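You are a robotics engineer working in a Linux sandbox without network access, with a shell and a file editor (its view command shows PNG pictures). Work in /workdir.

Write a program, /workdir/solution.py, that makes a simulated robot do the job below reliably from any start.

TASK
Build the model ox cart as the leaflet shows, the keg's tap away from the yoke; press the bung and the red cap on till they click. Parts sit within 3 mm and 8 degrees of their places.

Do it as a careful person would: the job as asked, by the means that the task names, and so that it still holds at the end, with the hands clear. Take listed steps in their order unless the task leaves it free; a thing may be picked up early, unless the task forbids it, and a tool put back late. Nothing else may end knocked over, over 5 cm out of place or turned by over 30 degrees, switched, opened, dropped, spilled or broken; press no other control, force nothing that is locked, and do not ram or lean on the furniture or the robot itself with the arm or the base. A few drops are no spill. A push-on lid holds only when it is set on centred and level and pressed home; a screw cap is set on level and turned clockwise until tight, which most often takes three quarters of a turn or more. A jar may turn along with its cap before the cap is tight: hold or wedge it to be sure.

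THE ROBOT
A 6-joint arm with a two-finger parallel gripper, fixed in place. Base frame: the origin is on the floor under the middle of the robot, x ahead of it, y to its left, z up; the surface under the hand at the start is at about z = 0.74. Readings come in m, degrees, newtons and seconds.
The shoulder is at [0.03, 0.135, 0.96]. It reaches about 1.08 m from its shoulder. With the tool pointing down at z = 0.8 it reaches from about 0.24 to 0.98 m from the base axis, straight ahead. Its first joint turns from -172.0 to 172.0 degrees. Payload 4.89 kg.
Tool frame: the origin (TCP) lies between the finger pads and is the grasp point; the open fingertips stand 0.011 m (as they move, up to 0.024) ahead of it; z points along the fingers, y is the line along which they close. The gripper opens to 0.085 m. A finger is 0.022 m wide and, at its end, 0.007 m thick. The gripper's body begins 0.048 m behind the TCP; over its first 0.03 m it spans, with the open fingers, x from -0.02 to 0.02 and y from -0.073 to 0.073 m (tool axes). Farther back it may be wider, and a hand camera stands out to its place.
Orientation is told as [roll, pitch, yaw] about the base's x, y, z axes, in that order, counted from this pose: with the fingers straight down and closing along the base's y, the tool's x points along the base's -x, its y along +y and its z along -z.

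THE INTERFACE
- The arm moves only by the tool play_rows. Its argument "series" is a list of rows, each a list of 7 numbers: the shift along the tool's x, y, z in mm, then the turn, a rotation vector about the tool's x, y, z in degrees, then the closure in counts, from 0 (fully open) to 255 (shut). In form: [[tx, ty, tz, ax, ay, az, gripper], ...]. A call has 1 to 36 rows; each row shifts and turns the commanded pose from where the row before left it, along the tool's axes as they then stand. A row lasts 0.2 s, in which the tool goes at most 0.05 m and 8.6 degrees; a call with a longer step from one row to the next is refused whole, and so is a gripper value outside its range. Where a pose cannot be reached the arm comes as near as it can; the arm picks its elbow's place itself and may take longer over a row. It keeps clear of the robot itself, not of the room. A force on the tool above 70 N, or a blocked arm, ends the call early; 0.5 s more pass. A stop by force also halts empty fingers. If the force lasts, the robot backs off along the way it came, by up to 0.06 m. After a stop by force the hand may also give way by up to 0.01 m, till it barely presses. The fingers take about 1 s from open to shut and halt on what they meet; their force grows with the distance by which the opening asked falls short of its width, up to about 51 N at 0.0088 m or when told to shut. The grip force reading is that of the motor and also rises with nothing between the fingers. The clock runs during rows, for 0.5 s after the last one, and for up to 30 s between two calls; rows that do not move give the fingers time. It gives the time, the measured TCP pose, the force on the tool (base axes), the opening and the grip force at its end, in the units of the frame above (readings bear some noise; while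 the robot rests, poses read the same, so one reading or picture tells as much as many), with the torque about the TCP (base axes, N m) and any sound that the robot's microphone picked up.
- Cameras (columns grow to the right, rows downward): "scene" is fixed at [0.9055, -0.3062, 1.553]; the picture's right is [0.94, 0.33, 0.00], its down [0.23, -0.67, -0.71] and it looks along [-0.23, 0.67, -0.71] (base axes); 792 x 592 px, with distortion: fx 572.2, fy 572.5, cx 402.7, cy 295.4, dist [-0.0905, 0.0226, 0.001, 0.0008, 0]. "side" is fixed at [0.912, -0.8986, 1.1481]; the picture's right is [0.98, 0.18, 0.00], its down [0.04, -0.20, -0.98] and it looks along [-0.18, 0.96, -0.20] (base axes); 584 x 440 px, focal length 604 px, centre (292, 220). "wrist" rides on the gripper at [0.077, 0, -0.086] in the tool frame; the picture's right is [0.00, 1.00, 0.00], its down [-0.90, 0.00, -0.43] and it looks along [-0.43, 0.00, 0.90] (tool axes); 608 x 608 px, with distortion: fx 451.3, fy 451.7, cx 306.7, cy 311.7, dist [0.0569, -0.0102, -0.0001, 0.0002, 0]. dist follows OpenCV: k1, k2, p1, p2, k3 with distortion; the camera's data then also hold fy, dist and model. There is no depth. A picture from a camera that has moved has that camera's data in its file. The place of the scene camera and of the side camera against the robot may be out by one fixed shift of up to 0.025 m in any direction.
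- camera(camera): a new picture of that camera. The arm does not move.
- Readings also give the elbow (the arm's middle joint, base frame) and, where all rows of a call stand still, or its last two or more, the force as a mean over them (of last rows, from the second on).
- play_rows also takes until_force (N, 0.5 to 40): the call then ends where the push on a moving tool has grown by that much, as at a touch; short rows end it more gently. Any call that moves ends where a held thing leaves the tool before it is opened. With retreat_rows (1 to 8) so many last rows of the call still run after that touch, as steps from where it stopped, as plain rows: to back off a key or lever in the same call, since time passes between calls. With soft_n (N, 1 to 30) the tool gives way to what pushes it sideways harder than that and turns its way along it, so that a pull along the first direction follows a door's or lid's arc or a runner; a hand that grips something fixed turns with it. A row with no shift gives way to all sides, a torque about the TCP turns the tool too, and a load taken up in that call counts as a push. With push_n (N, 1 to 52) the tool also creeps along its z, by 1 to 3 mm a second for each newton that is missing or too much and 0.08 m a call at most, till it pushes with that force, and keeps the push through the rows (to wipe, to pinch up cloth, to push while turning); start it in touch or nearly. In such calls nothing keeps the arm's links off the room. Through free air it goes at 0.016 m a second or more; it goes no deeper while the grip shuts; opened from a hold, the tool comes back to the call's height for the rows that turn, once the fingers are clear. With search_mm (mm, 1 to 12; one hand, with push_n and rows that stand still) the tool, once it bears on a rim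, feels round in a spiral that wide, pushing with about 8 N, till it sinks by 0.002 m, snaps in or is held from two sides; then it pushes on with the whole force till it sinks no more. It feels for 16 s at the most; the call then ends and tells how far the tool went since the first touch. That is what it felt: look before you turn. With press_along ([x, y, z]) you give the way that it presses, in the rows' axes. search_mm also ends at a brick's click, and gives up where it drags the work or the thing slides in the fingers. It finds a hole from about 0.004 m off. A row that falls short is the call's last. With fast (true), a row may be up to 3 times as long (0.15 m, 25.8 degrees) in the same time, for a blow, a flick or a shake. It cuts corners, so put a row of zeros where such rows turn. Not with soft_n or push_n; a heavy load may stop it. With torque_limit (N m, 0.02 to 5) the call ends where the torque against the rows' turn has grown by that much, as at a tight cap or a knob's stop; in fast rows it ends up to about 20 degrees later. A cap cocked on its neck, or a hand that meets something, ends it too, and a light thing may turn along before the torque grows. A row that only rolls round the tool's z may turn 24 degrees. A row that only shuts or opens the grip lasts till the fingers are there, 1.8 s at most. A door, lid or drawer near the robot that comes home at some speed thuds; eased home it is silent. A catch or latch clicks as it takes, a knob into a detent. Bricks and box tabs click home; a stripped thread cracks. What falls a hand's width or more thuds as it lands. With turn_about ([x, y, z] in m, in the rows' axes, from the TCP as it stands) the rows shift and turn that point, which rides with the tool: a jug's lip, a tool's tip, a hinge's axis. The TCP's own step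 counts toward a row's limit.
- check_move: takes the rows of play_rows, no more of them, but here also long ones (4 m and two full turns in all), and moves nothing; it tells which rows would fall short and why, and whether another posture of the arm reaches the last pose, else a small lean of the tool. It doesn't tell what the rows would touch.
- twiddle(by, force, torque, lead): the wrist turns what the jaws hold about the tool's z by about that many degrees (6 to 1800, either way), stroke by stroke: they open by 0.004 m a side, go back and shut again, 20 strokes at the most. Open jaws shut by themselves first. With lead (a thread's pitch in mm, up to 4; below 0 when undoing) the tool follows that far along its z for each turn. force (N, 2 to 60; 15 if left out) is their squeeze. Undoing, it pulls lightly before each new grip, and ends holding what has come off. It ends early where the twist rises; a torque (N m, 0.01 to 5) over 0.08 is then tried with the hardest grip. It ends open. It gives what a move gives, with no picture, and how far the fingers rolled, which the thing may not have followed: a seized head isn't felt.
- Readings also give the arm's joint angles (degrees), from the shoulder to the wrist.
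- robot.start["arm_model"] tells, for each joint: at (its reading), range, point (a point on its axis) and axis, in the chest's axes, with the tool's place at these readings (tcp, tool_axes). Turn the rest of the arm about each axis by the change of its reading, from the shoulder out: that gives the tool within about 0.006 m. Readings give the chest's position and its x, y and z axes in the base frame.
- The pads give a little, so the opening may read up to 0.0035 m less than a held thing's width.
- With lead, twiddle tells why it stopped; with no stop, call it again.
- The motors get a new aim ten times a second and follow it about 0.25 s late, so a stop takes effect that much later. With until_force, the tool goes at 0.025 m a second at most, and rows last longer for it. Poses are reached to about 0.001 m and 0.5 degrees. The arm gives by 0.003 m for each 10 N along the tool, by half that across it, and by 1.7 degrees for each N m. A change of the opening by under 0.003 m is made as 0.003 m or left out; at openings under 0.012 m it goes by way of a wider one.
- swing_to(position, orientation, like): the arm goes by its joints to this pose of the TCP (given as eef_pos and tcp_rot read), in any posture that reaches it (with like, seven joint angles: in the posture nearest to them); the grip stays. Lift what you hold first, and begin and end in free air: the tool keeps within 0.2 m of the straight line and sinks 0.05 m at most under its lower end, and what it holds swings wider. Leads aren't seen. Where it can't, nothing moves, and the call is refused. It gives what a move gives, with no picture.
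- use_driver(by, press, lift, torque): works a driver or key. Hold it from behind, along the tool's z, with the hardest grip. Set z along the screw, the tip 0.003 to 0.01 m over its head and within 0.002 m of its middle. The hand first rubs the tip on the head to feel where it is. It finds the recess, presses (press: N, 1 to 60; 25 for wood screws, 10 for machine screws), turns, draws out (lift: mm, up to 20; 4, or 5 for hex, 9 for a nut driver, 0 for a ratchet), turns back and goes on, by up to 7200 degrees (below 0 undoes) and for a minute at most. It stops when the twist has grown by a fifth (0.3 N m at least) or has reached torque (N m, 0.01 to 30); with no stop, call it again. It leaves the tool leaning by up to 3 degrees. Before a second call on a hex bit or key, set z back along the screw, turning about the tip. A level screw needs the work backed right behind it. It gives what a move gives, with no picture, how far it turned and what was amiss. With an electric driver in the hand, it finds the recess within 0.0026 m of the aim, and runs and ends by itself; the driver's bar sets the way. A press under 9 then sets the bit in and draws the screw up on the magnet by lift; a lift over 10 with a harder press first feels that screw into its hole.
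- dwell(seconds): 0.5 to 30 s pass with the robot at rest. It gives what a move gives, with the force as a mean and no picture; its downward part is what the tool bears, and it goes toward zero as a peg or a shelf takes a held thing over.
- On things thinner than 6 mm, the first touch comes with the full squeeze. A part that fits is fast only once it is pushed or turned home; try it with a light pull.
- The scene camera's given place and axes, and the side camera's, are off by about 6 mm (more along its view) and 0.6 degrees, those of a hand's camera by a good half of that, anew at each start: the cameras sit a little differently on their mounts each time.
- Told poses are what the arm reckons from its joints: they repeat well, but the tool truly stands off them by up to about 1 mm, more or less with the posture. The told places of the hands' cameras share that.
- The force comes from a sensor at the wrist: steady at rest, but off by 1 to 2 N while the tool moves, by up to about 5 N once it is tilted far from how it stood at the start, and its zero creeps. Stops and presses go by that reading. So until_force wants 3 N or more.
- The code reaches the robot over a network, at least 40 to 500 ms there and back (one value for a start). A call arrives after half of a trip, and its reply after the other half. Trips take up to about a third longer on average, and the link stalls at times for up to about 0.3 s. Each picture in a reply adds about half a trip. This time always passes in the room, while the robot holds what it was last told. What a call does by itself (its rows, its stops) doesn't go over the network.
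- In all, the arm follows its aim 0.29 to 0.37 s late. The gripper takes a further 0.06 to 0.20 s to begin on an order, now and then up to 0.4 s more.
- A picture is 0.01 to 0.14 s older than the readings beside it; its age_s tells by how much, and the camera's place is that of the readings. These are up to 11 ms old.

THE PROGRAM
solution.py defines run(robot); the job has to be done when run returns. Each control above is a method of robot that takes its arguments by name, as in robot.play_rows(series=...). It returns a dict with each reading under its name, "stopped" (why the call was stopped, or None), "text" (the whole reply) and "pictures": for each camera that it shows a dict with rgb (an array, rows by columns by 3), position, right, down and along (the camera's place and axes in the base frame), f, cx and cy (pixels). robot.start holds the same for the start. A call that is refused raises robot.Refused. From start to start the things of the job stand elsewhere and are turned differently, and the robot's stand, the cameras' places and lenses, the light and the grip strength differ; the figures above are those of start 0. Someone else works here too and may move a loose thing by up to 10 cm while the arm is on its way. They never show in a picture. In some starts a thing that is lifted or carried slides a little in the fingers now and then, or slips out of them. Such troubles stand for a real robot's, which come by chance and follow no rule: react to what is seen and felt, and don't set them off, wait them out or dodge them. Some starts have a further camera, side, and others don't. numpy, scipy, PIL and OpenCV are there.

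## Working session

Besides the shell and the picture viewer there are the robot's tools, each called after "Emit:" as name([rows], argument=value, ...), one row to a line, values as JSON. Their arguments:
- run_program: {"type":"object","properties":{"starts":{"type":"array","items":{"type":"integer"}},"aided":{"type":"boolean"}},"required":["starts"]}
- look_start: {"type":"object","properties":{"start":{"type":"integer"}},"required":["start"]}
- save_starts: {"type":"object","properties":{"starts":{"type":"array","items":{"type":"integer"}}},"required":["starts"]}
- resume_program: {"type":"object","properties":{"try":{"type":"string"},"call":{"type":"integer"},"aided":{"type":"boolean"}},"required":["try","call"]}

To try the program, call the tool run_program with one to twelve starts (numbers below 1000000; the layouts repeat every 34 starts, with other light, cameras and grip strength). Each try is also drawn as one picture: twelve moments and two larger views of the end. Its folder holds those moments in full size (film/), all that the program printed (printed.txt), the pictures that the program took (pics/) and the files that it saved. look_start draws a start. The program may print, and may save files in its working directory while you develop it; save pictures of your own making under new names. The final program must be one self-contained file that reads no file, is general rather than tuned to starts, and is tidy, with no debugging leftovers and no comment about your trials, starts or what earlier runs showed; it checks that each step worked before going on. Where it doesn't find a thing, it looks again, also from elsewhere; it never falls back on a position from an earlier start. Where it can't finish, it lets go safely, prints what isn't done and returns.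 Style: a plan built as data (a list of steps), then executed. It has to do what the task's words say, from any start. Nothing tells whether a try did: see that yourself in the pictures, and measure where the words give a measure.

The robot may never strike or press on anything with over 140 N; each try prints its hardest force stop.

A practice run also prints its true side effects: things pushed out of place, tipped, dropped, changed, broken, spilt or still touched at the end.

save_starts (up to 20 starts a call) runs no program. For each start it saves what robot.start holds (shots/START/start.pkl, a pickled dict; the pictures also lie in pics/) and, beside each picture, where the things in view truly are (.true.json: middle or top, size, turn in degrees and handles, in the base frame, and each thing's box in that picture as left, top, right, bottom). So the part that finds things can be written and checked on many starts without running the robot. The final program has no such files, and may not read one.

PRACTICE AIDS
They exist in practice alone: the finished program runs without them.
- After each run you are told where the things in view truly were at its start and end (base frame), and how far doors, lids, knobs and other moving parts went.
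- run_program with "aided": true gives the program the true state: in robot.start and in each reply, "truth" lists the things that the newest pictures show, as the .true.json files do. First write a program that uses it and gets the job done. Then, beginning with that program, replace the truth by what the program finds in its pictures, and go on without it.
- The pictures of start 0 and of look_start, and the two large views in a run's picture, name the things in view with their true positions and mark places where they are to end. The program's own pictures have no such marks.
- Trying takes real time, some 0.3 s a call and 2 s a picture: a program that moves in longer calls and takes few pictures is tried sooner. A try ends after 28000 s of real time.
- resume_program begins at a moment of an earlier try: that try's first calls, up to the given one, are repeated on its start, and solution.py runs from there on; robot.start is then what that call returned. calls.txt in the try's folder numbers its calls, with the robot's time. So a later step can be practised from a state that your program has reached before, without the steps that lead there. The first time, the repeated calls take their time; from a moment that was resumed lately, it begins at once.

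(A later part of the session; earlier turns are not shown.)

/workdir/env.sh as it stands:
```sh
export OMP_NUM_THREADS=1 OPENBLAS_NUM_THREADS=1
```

Emit:
run_program(starts=[1020,1021,1022,1023,1024,1025,1026,1027,1028,1029])

```text
start 1020: the program ran to its end; ended at 1044 s after 444 calls; force stops 0; side effects: none; picture: runs/043_start1020/film.png
truly, at the start (base frame, m): cart frame middle [0.685, 0.431, 0.803], turned -47.0 degrees; cart wheel middle [0.401, 0.529, 0.805], turned -50.0 degrees; cart wheel middle [0.46, 0.578, 0.805], turned -50.0 degrees; linchpin middle [0.665, 0.67, 0.746], turned -2.0 degrees; stake middle [0.447, 0.756, 0.799], turned -45.0 degrees; stake middle [0.482, 0.721, 0.799], turned -45.0 degrees; stake middle [0.517, 0.685, 0.799], turned -45.0 degrees; stake middle [0.411, 0.721, 0.799], turned -45.0 degrees; stake middle [0.446, 0.685, 0.799], turned -45.0 degrees; stake middle [0.482, 0.65, 0.799], turned -45.0 degrees; keg saddle middle [0.655, 0.23, 0.756], turned -5.0 degrees; keg saddle middle [0.525, 0.278, 0.756], turned -94.0 degrees; little keg middle [0.888, 0.209, 0.786], turned -90.0 degrees; yoke middle [0.975, 0.157, 0.788], turned -46.0 degrees; bung middle [1.036, 0.118, 0.749], turned -93.0 degrees; yoke cap middle [0.837, 0.069, 0.75], turned 47.0 degrees
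truly, at the end (base frame, m): cart frame middle [0.685, 0.431, 0.803], turned -47.0 degrees; cart wheel middle [0.605, 0.417, 0.817], turned -46.0 degrees; linchpin middle [0.588, 0.4, 0.825], turned 138.0 degrees; cart wheel middle [0.703, 0.51, 0.817], turned -46.0 degrees; linchpin middle [0.72, 0.527, 0.825], turned -67.0 degrees; stake middle [0.581, 0.482, 0.875], turned -47.0 degrees; stake middle [0.64, 0.538, 0.875], turned -31.0 degrees; stake middle [0.728, 0.445, 0.875], turned -32.0 degrees; stake middle [0.624, 0.435, 0.875], turned 43.0 degrees; stake middle [0.668, 0.389, 0.875], turned -32.0 degrees; stake middle [0.685, 0.492, 0.875], turned 43.0 degrees; keg saddle middle [0.674, 0.444, 0.849], turned -47.0 degrees; keg saddle middle [0.635, 0.484, 0.849], turned 134.0 degrees; little keg middle [0.647, 0.473, 0.88], turned -46.0 degrees; yoke middle [0.778, 0.332, 0.84], turned 134.0 degrees; bung middle [0.655, 0.464, 0.913], turned -122.0 degrees
The ox cart is built.

start 1021: the program ran to its end; ended at 1174 s after 412 calls; force stops 0; side effects: none; picture: runs/043_start1021/film.png
truly, at the start (base frame, m): cart frame middle [0.504, 0.378, 0.803], turned 44.0 degrees; cart wheel middle [0.262, 0.492, 0.805], turned -63.0 degrees; linchpin middle [0.185, 0.771, 0.746], turned -164.0 degrees; cart wheel middle [0.33, 0.526, 0.805], turned -63.0 degrees; linchpin middle [0.184, 0.685, 0.746], turned 114.0 degrees; stake middle [0.376, 0.715, 0.799], turned -14.0 degrees; stake middle [0.425, 0.703, 0.799], turned -14.0 degrees; stake middle [0.473, 0.691, 0.799], turned -14.0 degrees; stake middle [0.364, 0.667, 0.799], turned -14.0 degrees; stake middle [0.412, 0.655, 0.799], turned -14.0 degrees; stake middle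 [0.461, 0.642, 0.799], turned -14.0 degrees; keg saddle middle [0.611, 0.549, 0.756], turned 76.0 degrees; keg saddle middle [0.535, 0.178, 0.756], turned -150.0 degrees; little keg middle [0.762, 0.27, 0.787], turned -45.0 degrees; yoke middle [0.831, 0.131, 0.788], turned -45.0 degrees; bung middle [0.807, 0.036, 0.749], turned 115.0 degrees
truly, at the end (base frame, m): cart frame middle [0.504, 0.378, 0.803], turned 44.0 degrees; cart wheel middle [0.425, 0.395, 0.817], turned -136.0 degrees; linchpin middle [0.408, 0.413, 0.825], turned 45.0 degrees; cart wheel middle [0.519, 0.298, 0.817], turned -136.0 degrees; linchpin middle [0.536, 0.281, 0.825], turned -136.0 degrees; stake middle [0.398, 0.332, 0.875], turned 45.0 degrees; stake middle [0.454, 0.273, 0.875], turned 45.0 degrees; stake middle [0.5, 0.317, 0.875], turned 134.0 degrees; stake middle [0.443, 0.376, 0.875], turned 135.0 degrees; stake middle [0.489, 0.421, 0.875], turned 60.0 degrees; stake middle [0.547, 0.362, 0.875], turned 60.0 degrees; keg saddle middle [0.452, 0.328, 0.849], turned -136.0 degrees; keg saddle middle [0.492, 0.367, 0.849], turned 44.0 degrees; little keg middle [0.464, 0.34, 0.88], turned 44.0 degrees; yoke middle [0.601, 0.472, 0.84], turned 44.0 degrees; bung middle [0.472, 0.348, 0.913], turned 135.0 degrees
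The ox cart is built.

start 1022: the program ran to its end; ended at 968 s after 410 calls; force stops 0; side effects: none; picture: runs/043_start1022/film.png
truly, at the start (base frame, m): cart frame middle [0.516, 0.515, 0.803], turned -46.0 degrees; cart wheel middle [0.197, 0.618, 0.805], turned -83.0 degrees; linchpin middle [0.445, 0.821, 0.746], turned -28.0 degrees; cart wheel middle [0.272, 0.628, 0.805], turned -83.0 degrees; linchpin middle [0.159, 0.722, 0.746], turned -2.0 degrees; stake middle [0.285, 0.853, 0.799], turned -44.0 degrees; stake middle [0.321, 0.818, 0.799], turned -44.0 degrees; stake middle [0.357, 0.784, 0.799], turned -44.0 degrees; stake middle [0.25, 0.817, 0.799], turned -44.0 degrees; stake middle [0.286, 0.782, 0.799], turned -44.0 degrees; stake middle [0.322, 0.748, 0.799], turned -44.0 degrees; keg saddle middle [0.758, 0.459, 0.756], turned -10.0 degrees; keg saddle middle [0.794, 0.337, 0.756], turned -123.0 degrees; little keg middle [0.56, 0.23, 0.781], turned -142.0 degrees; yoke middle [0.75, 0.103, 0.788], turned -63.0 degrees; bung middle [0.913, 0.215, 0.749], turned 86.0 degrees
truly, at the end (base frame, m): cart frame middle [0.516, 0.515, 0.803], turned -46.0 degrees; cart wheel middle [0.436, 0.5, 0.817], turned -46.0 degrees; linchpin middle [0.55, 0.611, 0.825], turned -45.0 degrees; cart wheel middle [0.532, 0.594, 0.817], turned -45.0 degrees; linchpin middle [0.419, 0.483, 0.825], turned 134.0 degrees; stake middle [0.5, 0.473, 0.875], turned -31.0 degrees; stake middle [0.41, 0.564, 0.875], turned -31.0 degrees; stake middle [0.513, 0.576, 0.875], turned 44.0 degrees; stake middle [0.454, 0.518, 0.875], turned 44.0 degrees; stake middle [0.559, 0.53, 0.875], turned -31.0 degrees; stake middle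 [0.469, 0.621, 0.875], turned -16.0 degrees; keg saddle middle [0.465, 0.568, 0.849], turned -46.0 degrees; keg saddle middle [0.504, 0.528, 0.849], turned 134.0 degrees; little keg middle [0.477, 0.556, 0.88], turned -46.0 degrees; yoke middle [0.61, 0.419, 0.84], turned -46.0 degrees; bung middle [0.485, 0.548, 0.913], turned -31.0 degrees
The ox cart is built.

start 1023: the program ran to its end; ended at 1291 s after 487 calls; force stops 0; side effects: none; picture: runs/043_start1023/film.png
truly, at the start (base frame, m): cart frame middle [0.485, 0.555, 0.803], turned -134.0 degrees; cart wheel middle [0.221, 0.608, 0.805], turned -38.0 degrees; linchpin middle [0.109, 0.723, 0.746], turned -27.0 degrees; cart wheel middle [0.268, 0.668, 0.805], turned -38.0 degrees; linchpin middle [0.35, 0.937, 0.746], turned 83.0 degrees; stake middle [0.294, 0.878, 0.799], turned -44.0 degrees; stake middle [0.33, 0.844, 0.799], turned -44.0 degrees; stake middle [0.366, 0.809, 0.799], turned -44.0 degrees; stake middle [0.26, 0.842, 0.799], turned -44.0 degrees; stake middle [0.296, 0.808, 0.799], turned -44.0 degrees; stake middle [0.332, 0.773, 0.799], turned -44.0 degrees; keg saddle middle [0.553, 0.262, 0.756], turned 173.0 degrees; keg saddle middle [0.819, 0.148, 0.756], turned -67.0 degrees; little keg middle [0.705, 0.206, 0.768], turned 158.0 degrees; yoke middle [0.831, 0.272, 0.788], turned -45.0 degrees; bung middle [0.793, 0.479, 0.749], turned -18.0 degrees
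truly, at the end (base frame, m): cart frame middle [0.485, 0.555, 0.803], turned -134.0 degrees; cart wheel middle [0.565, 0.541, 0.817], turned -134.0 degrees; linchpin middle [0.583, 0.524, 0.825], turned -135.0 degrees; cart wheel middle [0.468, 0.634, 0.817], turned -134.0 degrees; linchpin middle [0.451, 0.651, 0.825], turned 17.0 degrees; stake middle [0.502, 0.513, 0.875], turned 109.0 degrees; stake middle [0.546, 0.559, 0.875], turned -44.0 degrees; stake middle [0.531, 0.661, 0.875], turned -89.0 degrees; stake middle [0.442, 0.57, 0.875], turned -110.0 degrees; stake middle [0.487, 0.616, 0.875], turned -74.0 degrees; stake middle [0.59, 0.605, 0.875], turned -119.0 degrees; keg saddle middle [0.536, 0.607, 0.849], turned 46.0 degrees; keg saddle middle [0.497, 0.567, 0.849], turned 46.0 degrees; little keg middle [0.524, 0.596, 0.88], turned -134.0 degrees; yoke middle [0.391, 0.458, 0.84], turned -134.0 degrees; bung middle [0.516, 0.587, 0.913], turned -28.0 degrees
fit saddle: the arm was stopped on its way
The ox cart is built.

start 1024: the program ran to its end; ended at 1059 s after 430 calls; force stops 0; side effects: none; picture: runs/043_start1024/film.png
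truly, at the start (base frame, m): cart frame middle [0.545, 0.487, 0.803], turned -43.0 degrees; cart wheel middle [0.286, 0.588, 0.805], turned -53.0 degrees; linchpin middle [0.275, 0.488, 0.746], turned 160.0 degrees; cart wheel middle [0.347, 0.634, 0.805], turned -53.0 degrees; linchpin middle [0.488, 0.904, 0.746], turned -170.0 degrees; stake middle [0.314, 0.85, 0.799], turned -49.0 degrees; stake middle [0.347, 0.812, 0.799], turned -49.0 degrees; stake middle [0.38, 0.775, 0.799], turned -49.0 degrees; stake middle [0.277, 0.816, 0.799], turned -49.0 degrees; stake middle [0.31, 0.779, 0.799], turned -49.0 degrees; stake middle [0.343, 0.741, 0.799], turned -49.0 degrees; keg saddle middle [0.468, 0.282, 0.756], turned 166.0 degrees; keg saddle middle [0.657, 0.14, 0.756], turned 108.0 degrees; little keg middle [0.715, 0.248, 0.786], turned 153.0 degrees; yoke middle [0.861, 0.186, 0.788], turned -41.0 degrees; bung middle [0.903, 0.334, 0.749], turned -25.0 degrees
truly, at the end (base frame, m): cart frame middle [0.545, 0.487, 0.803], turned -43.0 degrees; cart wheel middle [0.466, 0.47, 0.817], turned -43.0 degrees; linchpin middle [0.575, 0.585, 0.825], turned -127.0 degrees; cart wheel middle [0.558, 0.567, 0.817], turned -43.0 degrees; linchpin middle [0.45, 0.452, 0.825], turned 162.0 degrees; stake middle [0.484, 0.488, 0.875], turned 47.0 degrees; stake middle [0.53, 0.444, 0.875], turned -43.0 degrees; stake middle [0.586, 0.504, 0.875], turned -28.0 degrees; stake middle [0.437, 0.532, 0.875], turned -43.0 degrees; stake middle [0.54, 0.548, 0.875], turned 47.0 degrees; stake middle [0.494, 0.591, 0.875], turned -13.0 degrees; keg saddle middle [0.533, 0.5, 0.849], turned -43.0 degrees; keg saddle middle [0.492, 0.538, 0.849], turned 137.0 degrees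; little keg middle [0.505, 0.527, 0.88], turned -43.0 degrees; yoke middle [0.642, 0.395, 0.84], turned -44.0 degrees; bung middle [0.514, 0.519, 0.913], turned -27.0 degrees
The ox cart is built.

start 1025: the program ran to its end; ended at 1190 s after 481 calls; force stops 0; side effects: none; picture: runs/043_start1025/film.png
truly, at the start (base frame, m): cart frame middle [0.576, 0.43, 0.803], turned -43.0 degrees; cart wheel middle [0.236, 0.523, 0.805], turned -44.0 degrees; linchpin middle [0.205, 0.795, 0.746], turned 34.0 degrees; cart wheel middle [0.289, 0.577, 0.805], turned -44.0 degrees; linchpin middle [0.154, 0.537, 0.746], turned -146.0 degrees; stake middle [0.311, 0.743, 0.799], turned -33.0 degrees; stake middle [0.353, 0.716, 0.799], turned -33.0 degrees; stake middle [0.395, 0.689, 0.799], turned -33.0 degrees; stake middle [0.284, 0.702, 0.799], turned -33.0 degrees; stake middle [0.326, 0.674, 0.799], turned -33.0 degrees; stake middle [0.368, 0.647, 0.799], turned -33.0 degrees; keg saddle middle [0.959, 0.186, 0.756], turned 10.0 degrees; keg saddle middle [0.701, 0.193, 0.763], turned -45.0 degrees; little keg middle [0.909, 0.301, 0.769], turned 119.0 degrees; yoke middle [0.831, 0.131, 0.788], turned -45.0 degrees; bung middle [0.668, 0.121, 0.749], turned 120.0 degrees
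truly, at the end (base frame, m): cart frame middle [0.576, 0.43, 0.803], turned -43.0 degrees; cart wheel middle [0.497, 0.411, 0.817], turned 137.0 degrees; linchpin middle [0.481, 0.393, 0.825], turned -167.0 degrees; cart wheel middle [0.588, 0.509, 0.817], turned 137.0 degrees; linchpin middle [0.605, 0.527, 0.825], turned -7.0 degrees; stake middle [0.468, 0.474, 0.875], turned -28.0 degrees; stake middle [0.562, 0.386, 0.875], turned -28.0 degrees; stake middle [0.571, 0.49, 0.875], turned 47.0 degrees; stake middle [0.515, 0.43, 0.875], turned 48.0 degrees; stake middle [0.524, 0.534, 0.875], turned -28.0 degrees; stake middle [0.618, 0.447, 0.875], turned -28.0 degrees; keg saddle middle [0.522, 0.479, 0.849], turned -43.0 degrees; keg saddle middle [0.563, 0.441, 0.849], turned 137.0 degrees; little keg middle [0.534, 0.468, 0.88], turned -43.0 degrees; yoke middle [0.675, 0.338, 0.84], turned -43.0 degrees; bung middle [0.543, 0.46, 0.913], turned -132.0 degrees
The ox cart is built.

start 1026: the program ran to its end; ended at 1111 s after 423 calls; force stops 0; side effects: none; picture: runs/043_start1026/film.png
truly, at the start (base frame, m): cart frame middle [0.489, 0.481, 0.803], turned -138.0 degrees; cart wheel middle [0.242, 0.541, 0.805], turned -29.0 degrees; linchpin middle [0.173, 0.69, 0.746], turned -158.0 degrees; cart wheel middle [0.279, 0.607, 0.805], turned -29.0 degrees; linchpin middle [0.585, 0.668, 0.746], turned 91.0 degrees; stake middle [0.355, 0.88, 0.799], turned -47.0 degrees; stake middle [0.389, 0.844, 0.799], turned -47.0 degrees; stake middle [0.423, 0.807, 0.799], turned -47.0 degrees; stake middle [0.318, 0.846, 0.799], turned -47.0 degrees; stake middle [0.353, 0.81, 0.799], turned -47.0 degrees; stake middle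 [0.387, 0.773, 0.799], turned -47.0 degrees; keg saddle middle [0.534, 0.271, 0.756], turned -175.0 degrees; keg saddle middle [0.741, 0.511, 0.756], turned -163.0 degrees; little keg middle [0.748, 0.281, 0.786], turned -141.0 degrees; yoke middle [0.856, 0.177, 0.788], turned -58.0 degrees; bung middle [0.76, 0.132, 0.749], turned 20.0 degrees
truly, at the end (base frame, m): cart frame middle [0.489, 0.481, 0.803], turned -138.0 degrees; cart wheel middle [0.567, 0.461, 0.817], turned -138.0 degrees; linchpin middle [0.584, 0.443, 0.825], turned -139.0 degrees; cart wheel middle [0.478, 0.561, 0.817], turned -138.0 degrees; linchpin middle [0.462, 0.579, 0.825], turned 5.0 degrees; stake middle [0.502, 0.438, 0.875], turned -137.0 degrees; stake middle [0.55, 0.48, 0.875], turned -168.0 degrees; stake middle [0.598, 0.523, 0.875], turned -122.0 degrees; stake middle [0.447, 0.499, 0.875], turned -123.0 degrees; stake middle [0.496, 0.542, 0.875], turned -48.0 degrees; stake middle [0.542, 0.584, 0.875], turned -92.0 degrees; keg saddle middle [0.502, 0.492, 0.849], turned 42.0 degrees; keg saddle middle [0.544, 0.53, 0.849], turned 42.0 degrees; little keg middle [0.533, 0.521, 0.88], turned -138.0 degrees; yoke middle [0.389, 0.391, 0.84], turned -138.0 degrees; bung middle [0.524, 0.513, 0.913], turned -47.0 degrees
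The ox cart is built.

start 1027: the program ran to its end; ended at 1185 s after 482 calls; force stops 0; side effects: none; picture: runs/043_start1027/film.png
truly, at the start (base frame, m): cart frame middle [0.567, 0.387, 0.803], turned -45.0 degrees; cart wheel middle [0.266, 0.491, 0.805], turned -58.0 degrees; linchpin middle [0.403, 0.349, 0.746], turned -23.0 degrees; cart wheel middle [0.331, 0.531, 0.805], turned -58.0 degrees; linchpin middle [0.651, 0.561, 0.746], turned -77.0 degrees; stake middle [0.399, 0.75, 0.799], turned -26.0 degrees; stake middle [0.444, 0.728, 0.799], turned -26.0 degrees; stake middle [0.489, 0.706, 0.799], turned -26.0 degrees; stake middle [0.377, 0.705, 0.799], turned -26.0 degrees; stake middle [0.422, 0.683, 0.799], turned -26.0 degrees; stake middle [0.467, 0.661, 0.799], turned -26.0 degrees; keg saddle middle [0.546, 0.211, 0.756], turned -140.0 degrees; keg saddle middle [0.604, 0.136, 0.756], turned 119.0 degrees; little keg middle [0.806, 0.311, 0.782], turned 53.0 degrees; yoke middle [0.866, 0.096, 0.788], turned -45.0 degrees; bung middle [0.689, 0.242, 0.749], turned -109.0 degrees
truly, at the end (base frame, m): cart frame middle [0.567, 0.387, 0.803], turned -45.0 degrees; cart wheel middle [0.488, 0.372, 0.817], turned 135.0 degrees; linchpin middle [0.471, 0.355, 0.825], turned -170.0 degrees; cart wheel middle [0.583, 0.467, 0.817], turned 135.0 degrees; linchpin middle [0.601, 0.484, 0.825], turned 30.0 degrees; stake middle [0.461, 0.436, 0.875], turned -29.0 degrees; stake middle [0.552, 0.345, 0.875], turned -30.0 degrees; stake middle [0.565, 0.448, 0.875], turned 45.0 degrees; stake middle [0.506, 0.39, 0.875], turned 45.0 degrees; stake middle [0.52, 0.494, 0.875], turned -15.0 degrees; stake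 middle [0.61, 0.404, 0.875], turned -30.0 degrees; keg saddle middle [0.555, 0.4, 0.849], turned 135.0 degrees; keg saddle middle [0.516, 0.44, 0.849], turned 135.0 degrees; little keg middle [0.528, 0.428, 0.88], turned -45.0 degrees; yoke middle [0.662, 0.292, 0.84], turned -45.0 degrees; bung middle [0.536, 0.42, 0.913], turned -121.0 degrees
The ox cart is built.

start 1028: the program ran to its end; ended at 1213 s after 449 calls; force stops 0; side effects: none; picture: runs/043_start1028/film.png
truly, at the start (base frame, m): cart frame middle [0.576, 0.483, 0.803], turned -34.0 degrees; cart wheel middle [0.213, 0.519, 0.805], turned -42.0 degrees; linchpin middle [0.334, 0.412, 0.746], turned 127.0 degrees; cart wheel middle [0.264, 0.576, 0.805], turned -42.0 degrees; linchpin middle [0.285, 0.663, 0.746], turned 132.0 degrees; stake middle [0.359, 0.851, 0.799], turned -55.0 degrees; stake middle [0.388, 0.811, 0.799], turned -55.0 degrees; stake middle [0.417, 0.77, 0.799], turned -55.0 degrees; stake middle [0.318, 0.822, 0.799], turned -55.0 degrees; stake middle [0.347, 0.782, 0.799], turned -55.0 degrees; stake middle [0.376, 0.741, 0.799], turned -55.0 degrees; keg saddle middle [0.451, 0.319, 0.756], turned -53.0 degrees; keg saddle middle [0.985, 0.136, 0.756], turned -95.0 degrees; little keg middle [0.738, 0.278, 0.786], turned 99.0 degrees; yoke middle [0.858, 0.163, 0.788], turned -48.0 degrees; bung middle [0.891, 0.11, 0.749], turned 122.0 degrees
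truly, at the end (base frame, m): cart frame middle [0.576, 0.483, 0.803], turned -34.0 degrees; cart wheel middle [0.501, 0.452, 0.817], turned 146.0 degrees; linchpin middle [0.59, 0.584, 0.825], turned -15.0 degrees; cart wheel middle [0.576, 0.564, 0.817], turned 146.0 degrees; linchpin middle [0.488, 0.432, 0.825], turned 170.0 degrees; stake middle [0.462, 0.509, 0.875], turned 42.0 degrees; stake middle [0.569, 0.438, 0.875], turned -19.0 degrees; stake middle [0.614, 0.506, 0.875], turned -19.0 degrees; stake middle [0.515, 0.474, 0.875], turned 56.0 degrees; stake middle [0.508, 0.577, 0.875], turned -4.0 degrees; stake middle [0.561, 0.542, 0.875], turned 56.0 degrees; keg saddle middle [0.562, 0.493, 0.849], turned 146.0 degrees; keg saddle middle [0.515, 0.524, 0.849], turned -33.0 degrees; little keg middle [0.529, 0.515, 0.88], turned -34.0 degrees; yoke middle [0.688, 0.408, 0.84], turned -34.0 degrees; bung middle [0.539, 0.509, 0.913], turned -138.0 degrees
The ox cart is built.

start 1029: the program ran to its end; ended at 1268 s after 477 calls; force stops 0; side effects: none; picture: runs/043_start1029/film.png
truly, at the start (base frame, m): cart frame middle [0.487, 0.462, 0.803], turned -47.0 degrees; cart wheel middle [0.174, 0.586, 0.805], turned -67.0 degrees; linchpin middle [0.206, 0.711, 0.746], turned -144.0 degrees; cart wheel middle [0.244, 0.616, 0.805], turned -67.0 degrees; linchpin middle [0.365, 0.806, 0.746], turned -4.0 degrees; stake middle [0.289, 0.798, 0.799], turned -50.0 degrees; stake middle [0.322, 0.76, 0.799], turned -50.0 degrees; stake middle [0.354, 0.722, 0.799], turned -50.0 degrees; stake middle [0.251, 0.766, 0.799], turned -50.0 degrees; stake middle [0.284, 0.728, 0.799], turned -50.0 degrees; stake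 middle [0.316, 0.69, 0.799], turned -50.0 degrees; keg saddle middle [0.555, 0.156, 0.756], turned -104.0 degrees; keg saddle middle [0.513, 0.237, 0.756], turned 44.0 degrees; little keg middle [0.824, 0.415, 0.768], turned 136.0 degrees; yoke middle [0.795, 0.166, 0.788], turned -45.0 degrees; bung middle [0.83, 0.318, 0.749], turned 81.0 degrees
truly, at the end (base frame, m): cart frame middle [0.487, 0.462, 0.803], turned -47.0 degrees; cart wheel middle [0.407, 0.448, 0.817], turned -47.0 degrees; linchpin middle [0.389, 0.432, 0.825], turned 178.0 degrees; cart wheel middle [0.505, 0.541, 0.817], turned -47.0 degrees; linchpin middle [0.523, 0.558, 0.825], turned 28.0 degrees; stake middle [0.471, 0.42, 0.875], turned -31.0 degrees; stake middle [0.383, 0.513, 0.875], turned 0.0 degrees; stake middle [0.486, 0.523, 0.875], turned 44.0 degrees; stake middle [0.426, 0.467, 0.875], turned 43.0 degrees; stake middle [0.53, 0.477, 0.875], turned -1.0 degrees; stake middle [0.442, 0.569, 0.875], turned -47.0 degrees; keg saddle middle [0.475, 0.475, 0.849], turned -47.0 degrees; keg saddle middle [0.437, 0.515, 0.849], turned 133.0 degrees; little keg middle [0.448, 0.504, 0.88], turned -46.0 degrees; yoke middle [0.579, 0.363, 0.84], turned -47.0 degrees; bung middle [0.456, 0.496, 0.913], turned -151.0 degrees
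The ox cart is built.
```

```bash
cd /workdir && . ./env.sh && cat fs.py fc.py && head -2 e35.txt && cat > e43.txt <<'EOF'
1020 685 431 -47 605 417 588 400 703 510 720 527 581 482 640 538 728 445 624 435 668 389 685 492 674 444 635 484 647 473 778 332 655 464 -46 134
1021 504 378 44 425 395 408 413 519 298 536 281 398 332 454 273 500 317 443 376 489 421 547 362 452 328 492 367 464 340 601 472 472 348 44 44
1022 516 515 -46 436 500 550 611 532 594 419 483 500 473 410 564 513 576 454 518 559 530 469 621 465 568 504 528 477 556 610 419 485 548 -46 -46
1023 485 555 -134 565 541 583 524 468 634 451 651 502 513 546 559 531 661 442 570 487 616 590 605 536 607 497 567 524 596 391 458 516 587 -134 -134
1024 545 487 -43 466 470 575 585 558 567 450 452 484 488 530 444 586 504 437 532 540 548 494 591 533 500 492 538 505 527 642 395 514 519 -43 -44
1025 576 430 -43 497 411 481 393 588 509 605 527 468 474 562 386 571 490 515 430 524 534 618 447 522 479 563 441 534 468 675 338 543 460 -43 -43
1026 489 481 -138 567 461 584 443 478 561 462 579 502 438 550 480 598 523 447 499 496 542 542 584 502 492 544 530 533 521 389 391 524 513 -138 -138
1027 567 387 -45 488 372 471 355 583 467 601 484 461 436 552 345 565 448 506 390 520 494 610 404 555 400 516 440 528 428 662 292 536 420 -45 -45
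1028 576 483 -34 501 452 590 584 576 564 488 432 462 509 569 438 614 506 515 474 508 577 561 542 562 493 515 524 529 515 688 408 539 509 -34 -34
1029 487 462 -47 407 448 389 432 505 541 523 558 471 420 383 513 486 523 426 467 530 477 442 569 475 475 437 515 448 504 579 363 456 496 -46 -47
EOF
python fs.py e43.txt && python fc.py 043 e43.txt
```

```text
import numpy as np, sys
from scipy.optimize import least_squares
# per line: start, frame x y yaw, then x y of: wheel pin wheel pin, 6 stakes, 2 saddles, keg, yoke, bung (mm), keg yaw, yoke yaw
W={'wheel':[(-45,67,78),(-45,-67,78)],'pin':[(-45,91.8,84.8),(-45,-91.8,84.8)],'saddle':[(-73,0,109),(-17,0,109)],'keg':[(-56.9,0,140)],'bung':[(-45,0,173)],'stake':[(x,y,135.5) for x in (-109,-45,19) for y in (-41,41)],'yoke':[(135.4,0,100.5)]}
K=['wheel','pin','wheel','pin']+['stake']*6+['saddle']*2+['keg','yoke','bung']
H=dict(wheel=817,pin=825,stake=875,saddle=849,keg=880,yoke=840,bung=913)
for l in open(sys.argv[1]):
    v=np.array(l.split(),float); P=v[4:34].reshape(-1,2)
    def errs(q):
        a=np.radians(q[2]); R=np.array([[np.cos(a),-np.sin(a)],[np.sin(a),np.cos(a)]]); L=(P-q[:2])@R
        return [min((np.r_[p,H[k]-740]-w for w in W[k]),key=np.linalg.norm) for p,k in zip(L,K)]
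    # the frame's pose is only told to 1 mm and 1 degree: keep it within that rounding
    q=least_squares(lambda q:np.concatenate(errs(q)),v[1:4],bounds=(v[1:4]-.5,v[1:4]+.5)).x
    def worst(q):
        o={}
        for e,k in zip(errs(q),K): o[k]=max(o.get(k,0),np.linalg.norm(e))
        return o
    print(int(v[0]),' '.join(f'{k} {d:.1f}' for k,d in worst(q).items()),'| worst with the rounded frame pose %.1f'%max(worst(v[1:4]).values()),'| keg yaw %+.0f yoke yaw %+.0f'%((v[34]-v[3]+180)%360-180,(v[35]-v[3]+90)%180-90))
import sys,glob,json
from solution import *
from PIL import Image
run,ends=sys.argv[1],sys.argv[2]; tiles=[]
for l in open(ends):
    v=np.array(l.split(),float); s=int(v[0]); F=pose((v[1],v[2],TABLE),turn(Z,v[3]))
    files=sorted(glob.glob(f'runs/{run}_start{s}/pics/*_wrist.json'))[-5:]
    parts=[(st.kind,F@st.place) for st in PLAN if st.action=='fit' and st.host=='frame']+[('bung',F@pose((-45,0,168.5)))]
    bodies=[(SHAPES[k],T) for k,T in parts]; views=[]
    for f in files:
        p=json.load(open(f)); p['rgb']=np.array(Image.open(f[:-4]+'png').convert('RGB')); C=camera_pose(p)
        tool=C@inv(pose((77,0,-86),axes((-.43,0,.9),(-.9,0,-.43))))
        w=View(p,C,tool,[(hand_shape(85,False),tool)])
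        best=[]
        for d in [(0,0,0),(4,0,0),(-4,0,0),(0,4,0),(0,-4,0)]:
            G=fit(SHAPES['frame'],shifted(F,np.array(d,float)),[w],stiffness((5,5,5,.8,.8,.8)),bodies,(10,8,5,3,2,2),F); best.append((agreement(SHAPES['frame'],G,[w],bodies)[0],G))
        a,G=max(best,key=lambda b:b[0]); D=F@inv(G); w.T=D@w.T; w.blockers=[(hand_shape(85,False),D@tool)]
        if a>0.55: views.append(w)
    out={}
    for i,(k,T) in enumerate(parts):
        if k=='saddle': continue
        others=bodies[:i]+bodies[i+1:]+[(SHAPES['frame'],F)]; tr=[]
        for up in ((0,3,6) if k in('cap','bung') else (0,)):
            U=fit(SHAPES[k],shifted(T,up*Z),views,stiffness((3,3,3,6,6,6)),others,(6,4,3,2,2)); tr.append((agreement(SHAPES[k],U,views,others)[0],U))
        a,U=max(tr,key=lambda t:t[0]); tilt=apart(nearest_alike(k,T,U),U)[1]
        if k=='cap': cap=(apply(inv(F),apply(U,SHAPES[k].middle))-(135.4,0,128),tilt,a); capT=U
        out[k]=max(out.get(k,0),tilt)
    print(s,len(views),'cap off',cap[0].round(1),'tilt %.1f agree %.2f |'%cap[1:],' '.join(f'{k} {t:.1f}' for k,t in out.items() if k!='cap'))
    c=apply(capT,(0,0,4)); ok=[w for w in views if w.sees(c[None]+12*Z,bodies[:-3]).all() and w.inside(w.project(c),25)]
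    w=max(ok,key=lambda w:angle(w.T[:3,3]-c,Z)); u=w.project(c)
    t=cv2.resize(cv2.getRectSubPix(np.uint8(w.image//FINE),(110,110),tuple(map(float,u))),(240,240),interpolation=cv2.INTER_CUBIC); cv2.putText(t,str(s),(4,18),0,.6,(255,255,0),2); tiles.append(t)
Image.fromarray(np.vstack([np.hstack(tiles[:5]),np.hstack(tiles[5:])])).save('v/caps.png')
1000 498 369 -154 568 327 578 305 510 448 499 471 499 324 557 351 614 379 463 398 521 425 579 452 514 376 564 400 551 394 376 311 540 389 -155 -155
1001 471 430 23 456 351 465 329 403 474 394 497 387 349 413 451 472 475 355 425 446 375 504 400 404 401 455 423 419 408 595 483 430 413 23 23
1020 wheel 1.3 pin 1.1 stake 1.0 saddle 0.8 keg 1.1 yoke 0.8 bung 0.7 | worst with the rounded frame pose 1.6 | keg yaw +1 yoke yaw +1
1021 wheel 1.4 pin 0.3 stake 0.9 saddle 0.5 keg 1.4 yoke 0.9 bung 0.9 | worst with the rounded frame pose 1.8 | keg yaw +0 yoke yaw +0
1022 wheel 1.2 pin 0.6 stake 1.3 saddle 0.8 keg 1.0 yoke 1.0 bung 1.0 | worst with the rounded frame pose 1.6 | keg yaw +0 yoke yaw +0
1023 wheel 1.1 pin 0.7 stake 1.1 saddle 0.5 keg 0.7 yoke 0.7 bung 0.5 | worst with the rounded frame pose 1.2 | keg yaw +0 yoke yaw +0
1024 wheel 1.1 pin 0.9 stake 1.3 saddle 1.0 keg 1.5 yoke 1.5 bung 1.9 | worst with the rounded frame pose 2.3 | keg yaw +0 yoke yaw -1
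1025 wheel 1.1 pin 0.6 stake 0.7 saddle 0.4 keg 0.2 yoke 0.7 bung 0.2 | worst with the rounded frame pose 1.4 | keg yaw +0 yoke yaw +0
1026 wheel 1.2 pin 0.8 stake 1.4 saddle 0.6 keg 2.2 yoke 0.7 bung 2.0 | worst with the rounded frame pose 2.6 | keg yaw +0 yoke yaw +0
1027 wheel 1.1 pin 0.6 stake 1.2 saddle 0.7 keg 0.7 yoke 1.1 bung 0.6 | worst with the rounded frame pose 1.6 | keg yaw +0 yoke yaw +0
1028 wheel 1.1 pin 0.7 stake 0.9 saddle 0.6 keg 0.5 yoke 0.7 bung 1.1 | worst with the rounded frame pose 1.3 | keg yaw +0 yoke yaw +0
1029 wheel 1.4 pin 0.3 stake 1.0 saddle 0.6 keg 0.4 yoke 1.0 bung 1.1 | worst with the rounded frame pose 1.6 | keg yaw +1 yoke yaw +0
1020 5 cap off [-0.   0.   1.1] tilt 0.6 agree 0.73 | wheel 0.4 pin 5.3 keg 0.6 stake 0.3 yoke 0.4 bung 0.1
1021 5 cap off [0.2 0.  1.1] tilt 0.9 agree 0.71 | wheel 0.1 pin 5.6 keg 0.4 stake 0.6 yoke 0.2 bung 0.4
1022 5 cap off [ 0.1 -0.1  1.4] tilt 0.7 agree 0.75 | wheel 0.6 pin 4.3 keg 0.2 stake 0.4 yoke 0.1 bung 0.1
1023 5 cap off [0.  0.1 1.3] tilt 0.4 agree 0.69 | wheel 0.4 pin 3.3 keg 0.2 stake 0.5 yoke 0.5 bung 0.4
1024 5 cap off [0.1 0.1 1.3] tilt 0.6 agree 0.71 | wheel 0.3 pin 4.7 keg 1.5 stake 0.3 yoke 0.2 bung 0.4
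1025 5 cap off [-0.1 -0.1  1.2] tilt 0.9 agree 0.72 | wheel 0.3 pin 4.9 keg 0.7 stake 0.3 yoke 0.3 bung 1.2
1026 5 cap off [-0.1  0.   1.3] tilt 0.8 agree 0.77 | wheel 0.5 pin 3.2 keg 0.3 stake 0.2 yoke 0.2 bung 0.2
1027 5 cap off [-0.   0.2  1.2] tilt 1.2 agree 0.72 | wheel 0.2 pin 6.8 keg 1.7 stake 0.4 yoke 0.4 bung 0.2
1028 5 cap off [ 0.  -0.1  1.1] tilt 0.9 agree 0.74 | wheel 0.4 pin 4.2 keg 0.1 stake 0.2 yoke 0.2 bung 0.7
1029 5 cap off [ 0.  -0.   1.3] tilt 0.5 agree 0.68 | wheel 0.2 pin 4.1 keg 0.4 stake 0.4 yoke 0.4 bung 0.6
```

View /workdir/v/caps.png

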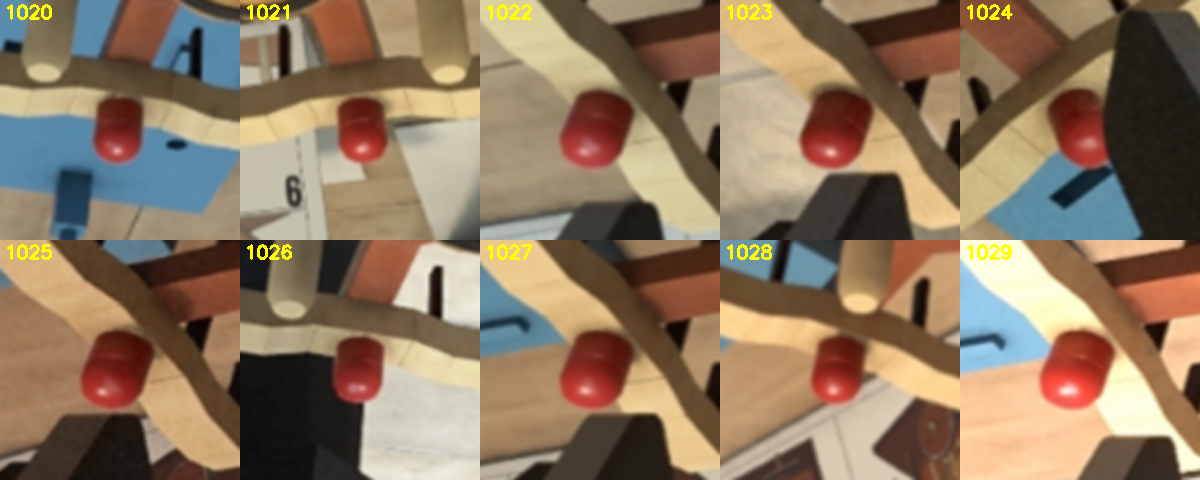

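```bash
cd /workdir && . ./env.sh && cat cs.py; grep -v -E "play_rows$|camera$" runs/043_start1023/calls.txt | head; ls runs/043_start1023; R=043 python cs.py 1023:44:68
```

```text
import sys,glob,cv2,numpy as np
rows=[]; import os; R=os.environ.get("R","035")
for a in sys.argv[1:]:
    s,lo,hi=map(int,a.split(':')); fs=sorted(glob.glob(f'runs/{R}_start{s}/pics/*_wrist.png'))[lo:hi]; T=[]
    for i,f in enumerate(fs):
        t=cv2.resize(cv2.imread(f)[60:520,74:534],(150,150),interpolation=cv2.INTER_AREA); cv2.putText(t,f'{s}:{lo+i}',(2,12),0,.4,(0,255,255),1); T.append(t)
    T+=[np.zeros_like(T[0])]*(-len(T)%10); rows+=[np.hstack(T[i:i+10]) for i in range(0,len(T),10)]
cv2.imwrite('v/cs.png',np.vstack(rows))
calls.txt
film
film.png
pics
printed.txt
solution.py
```

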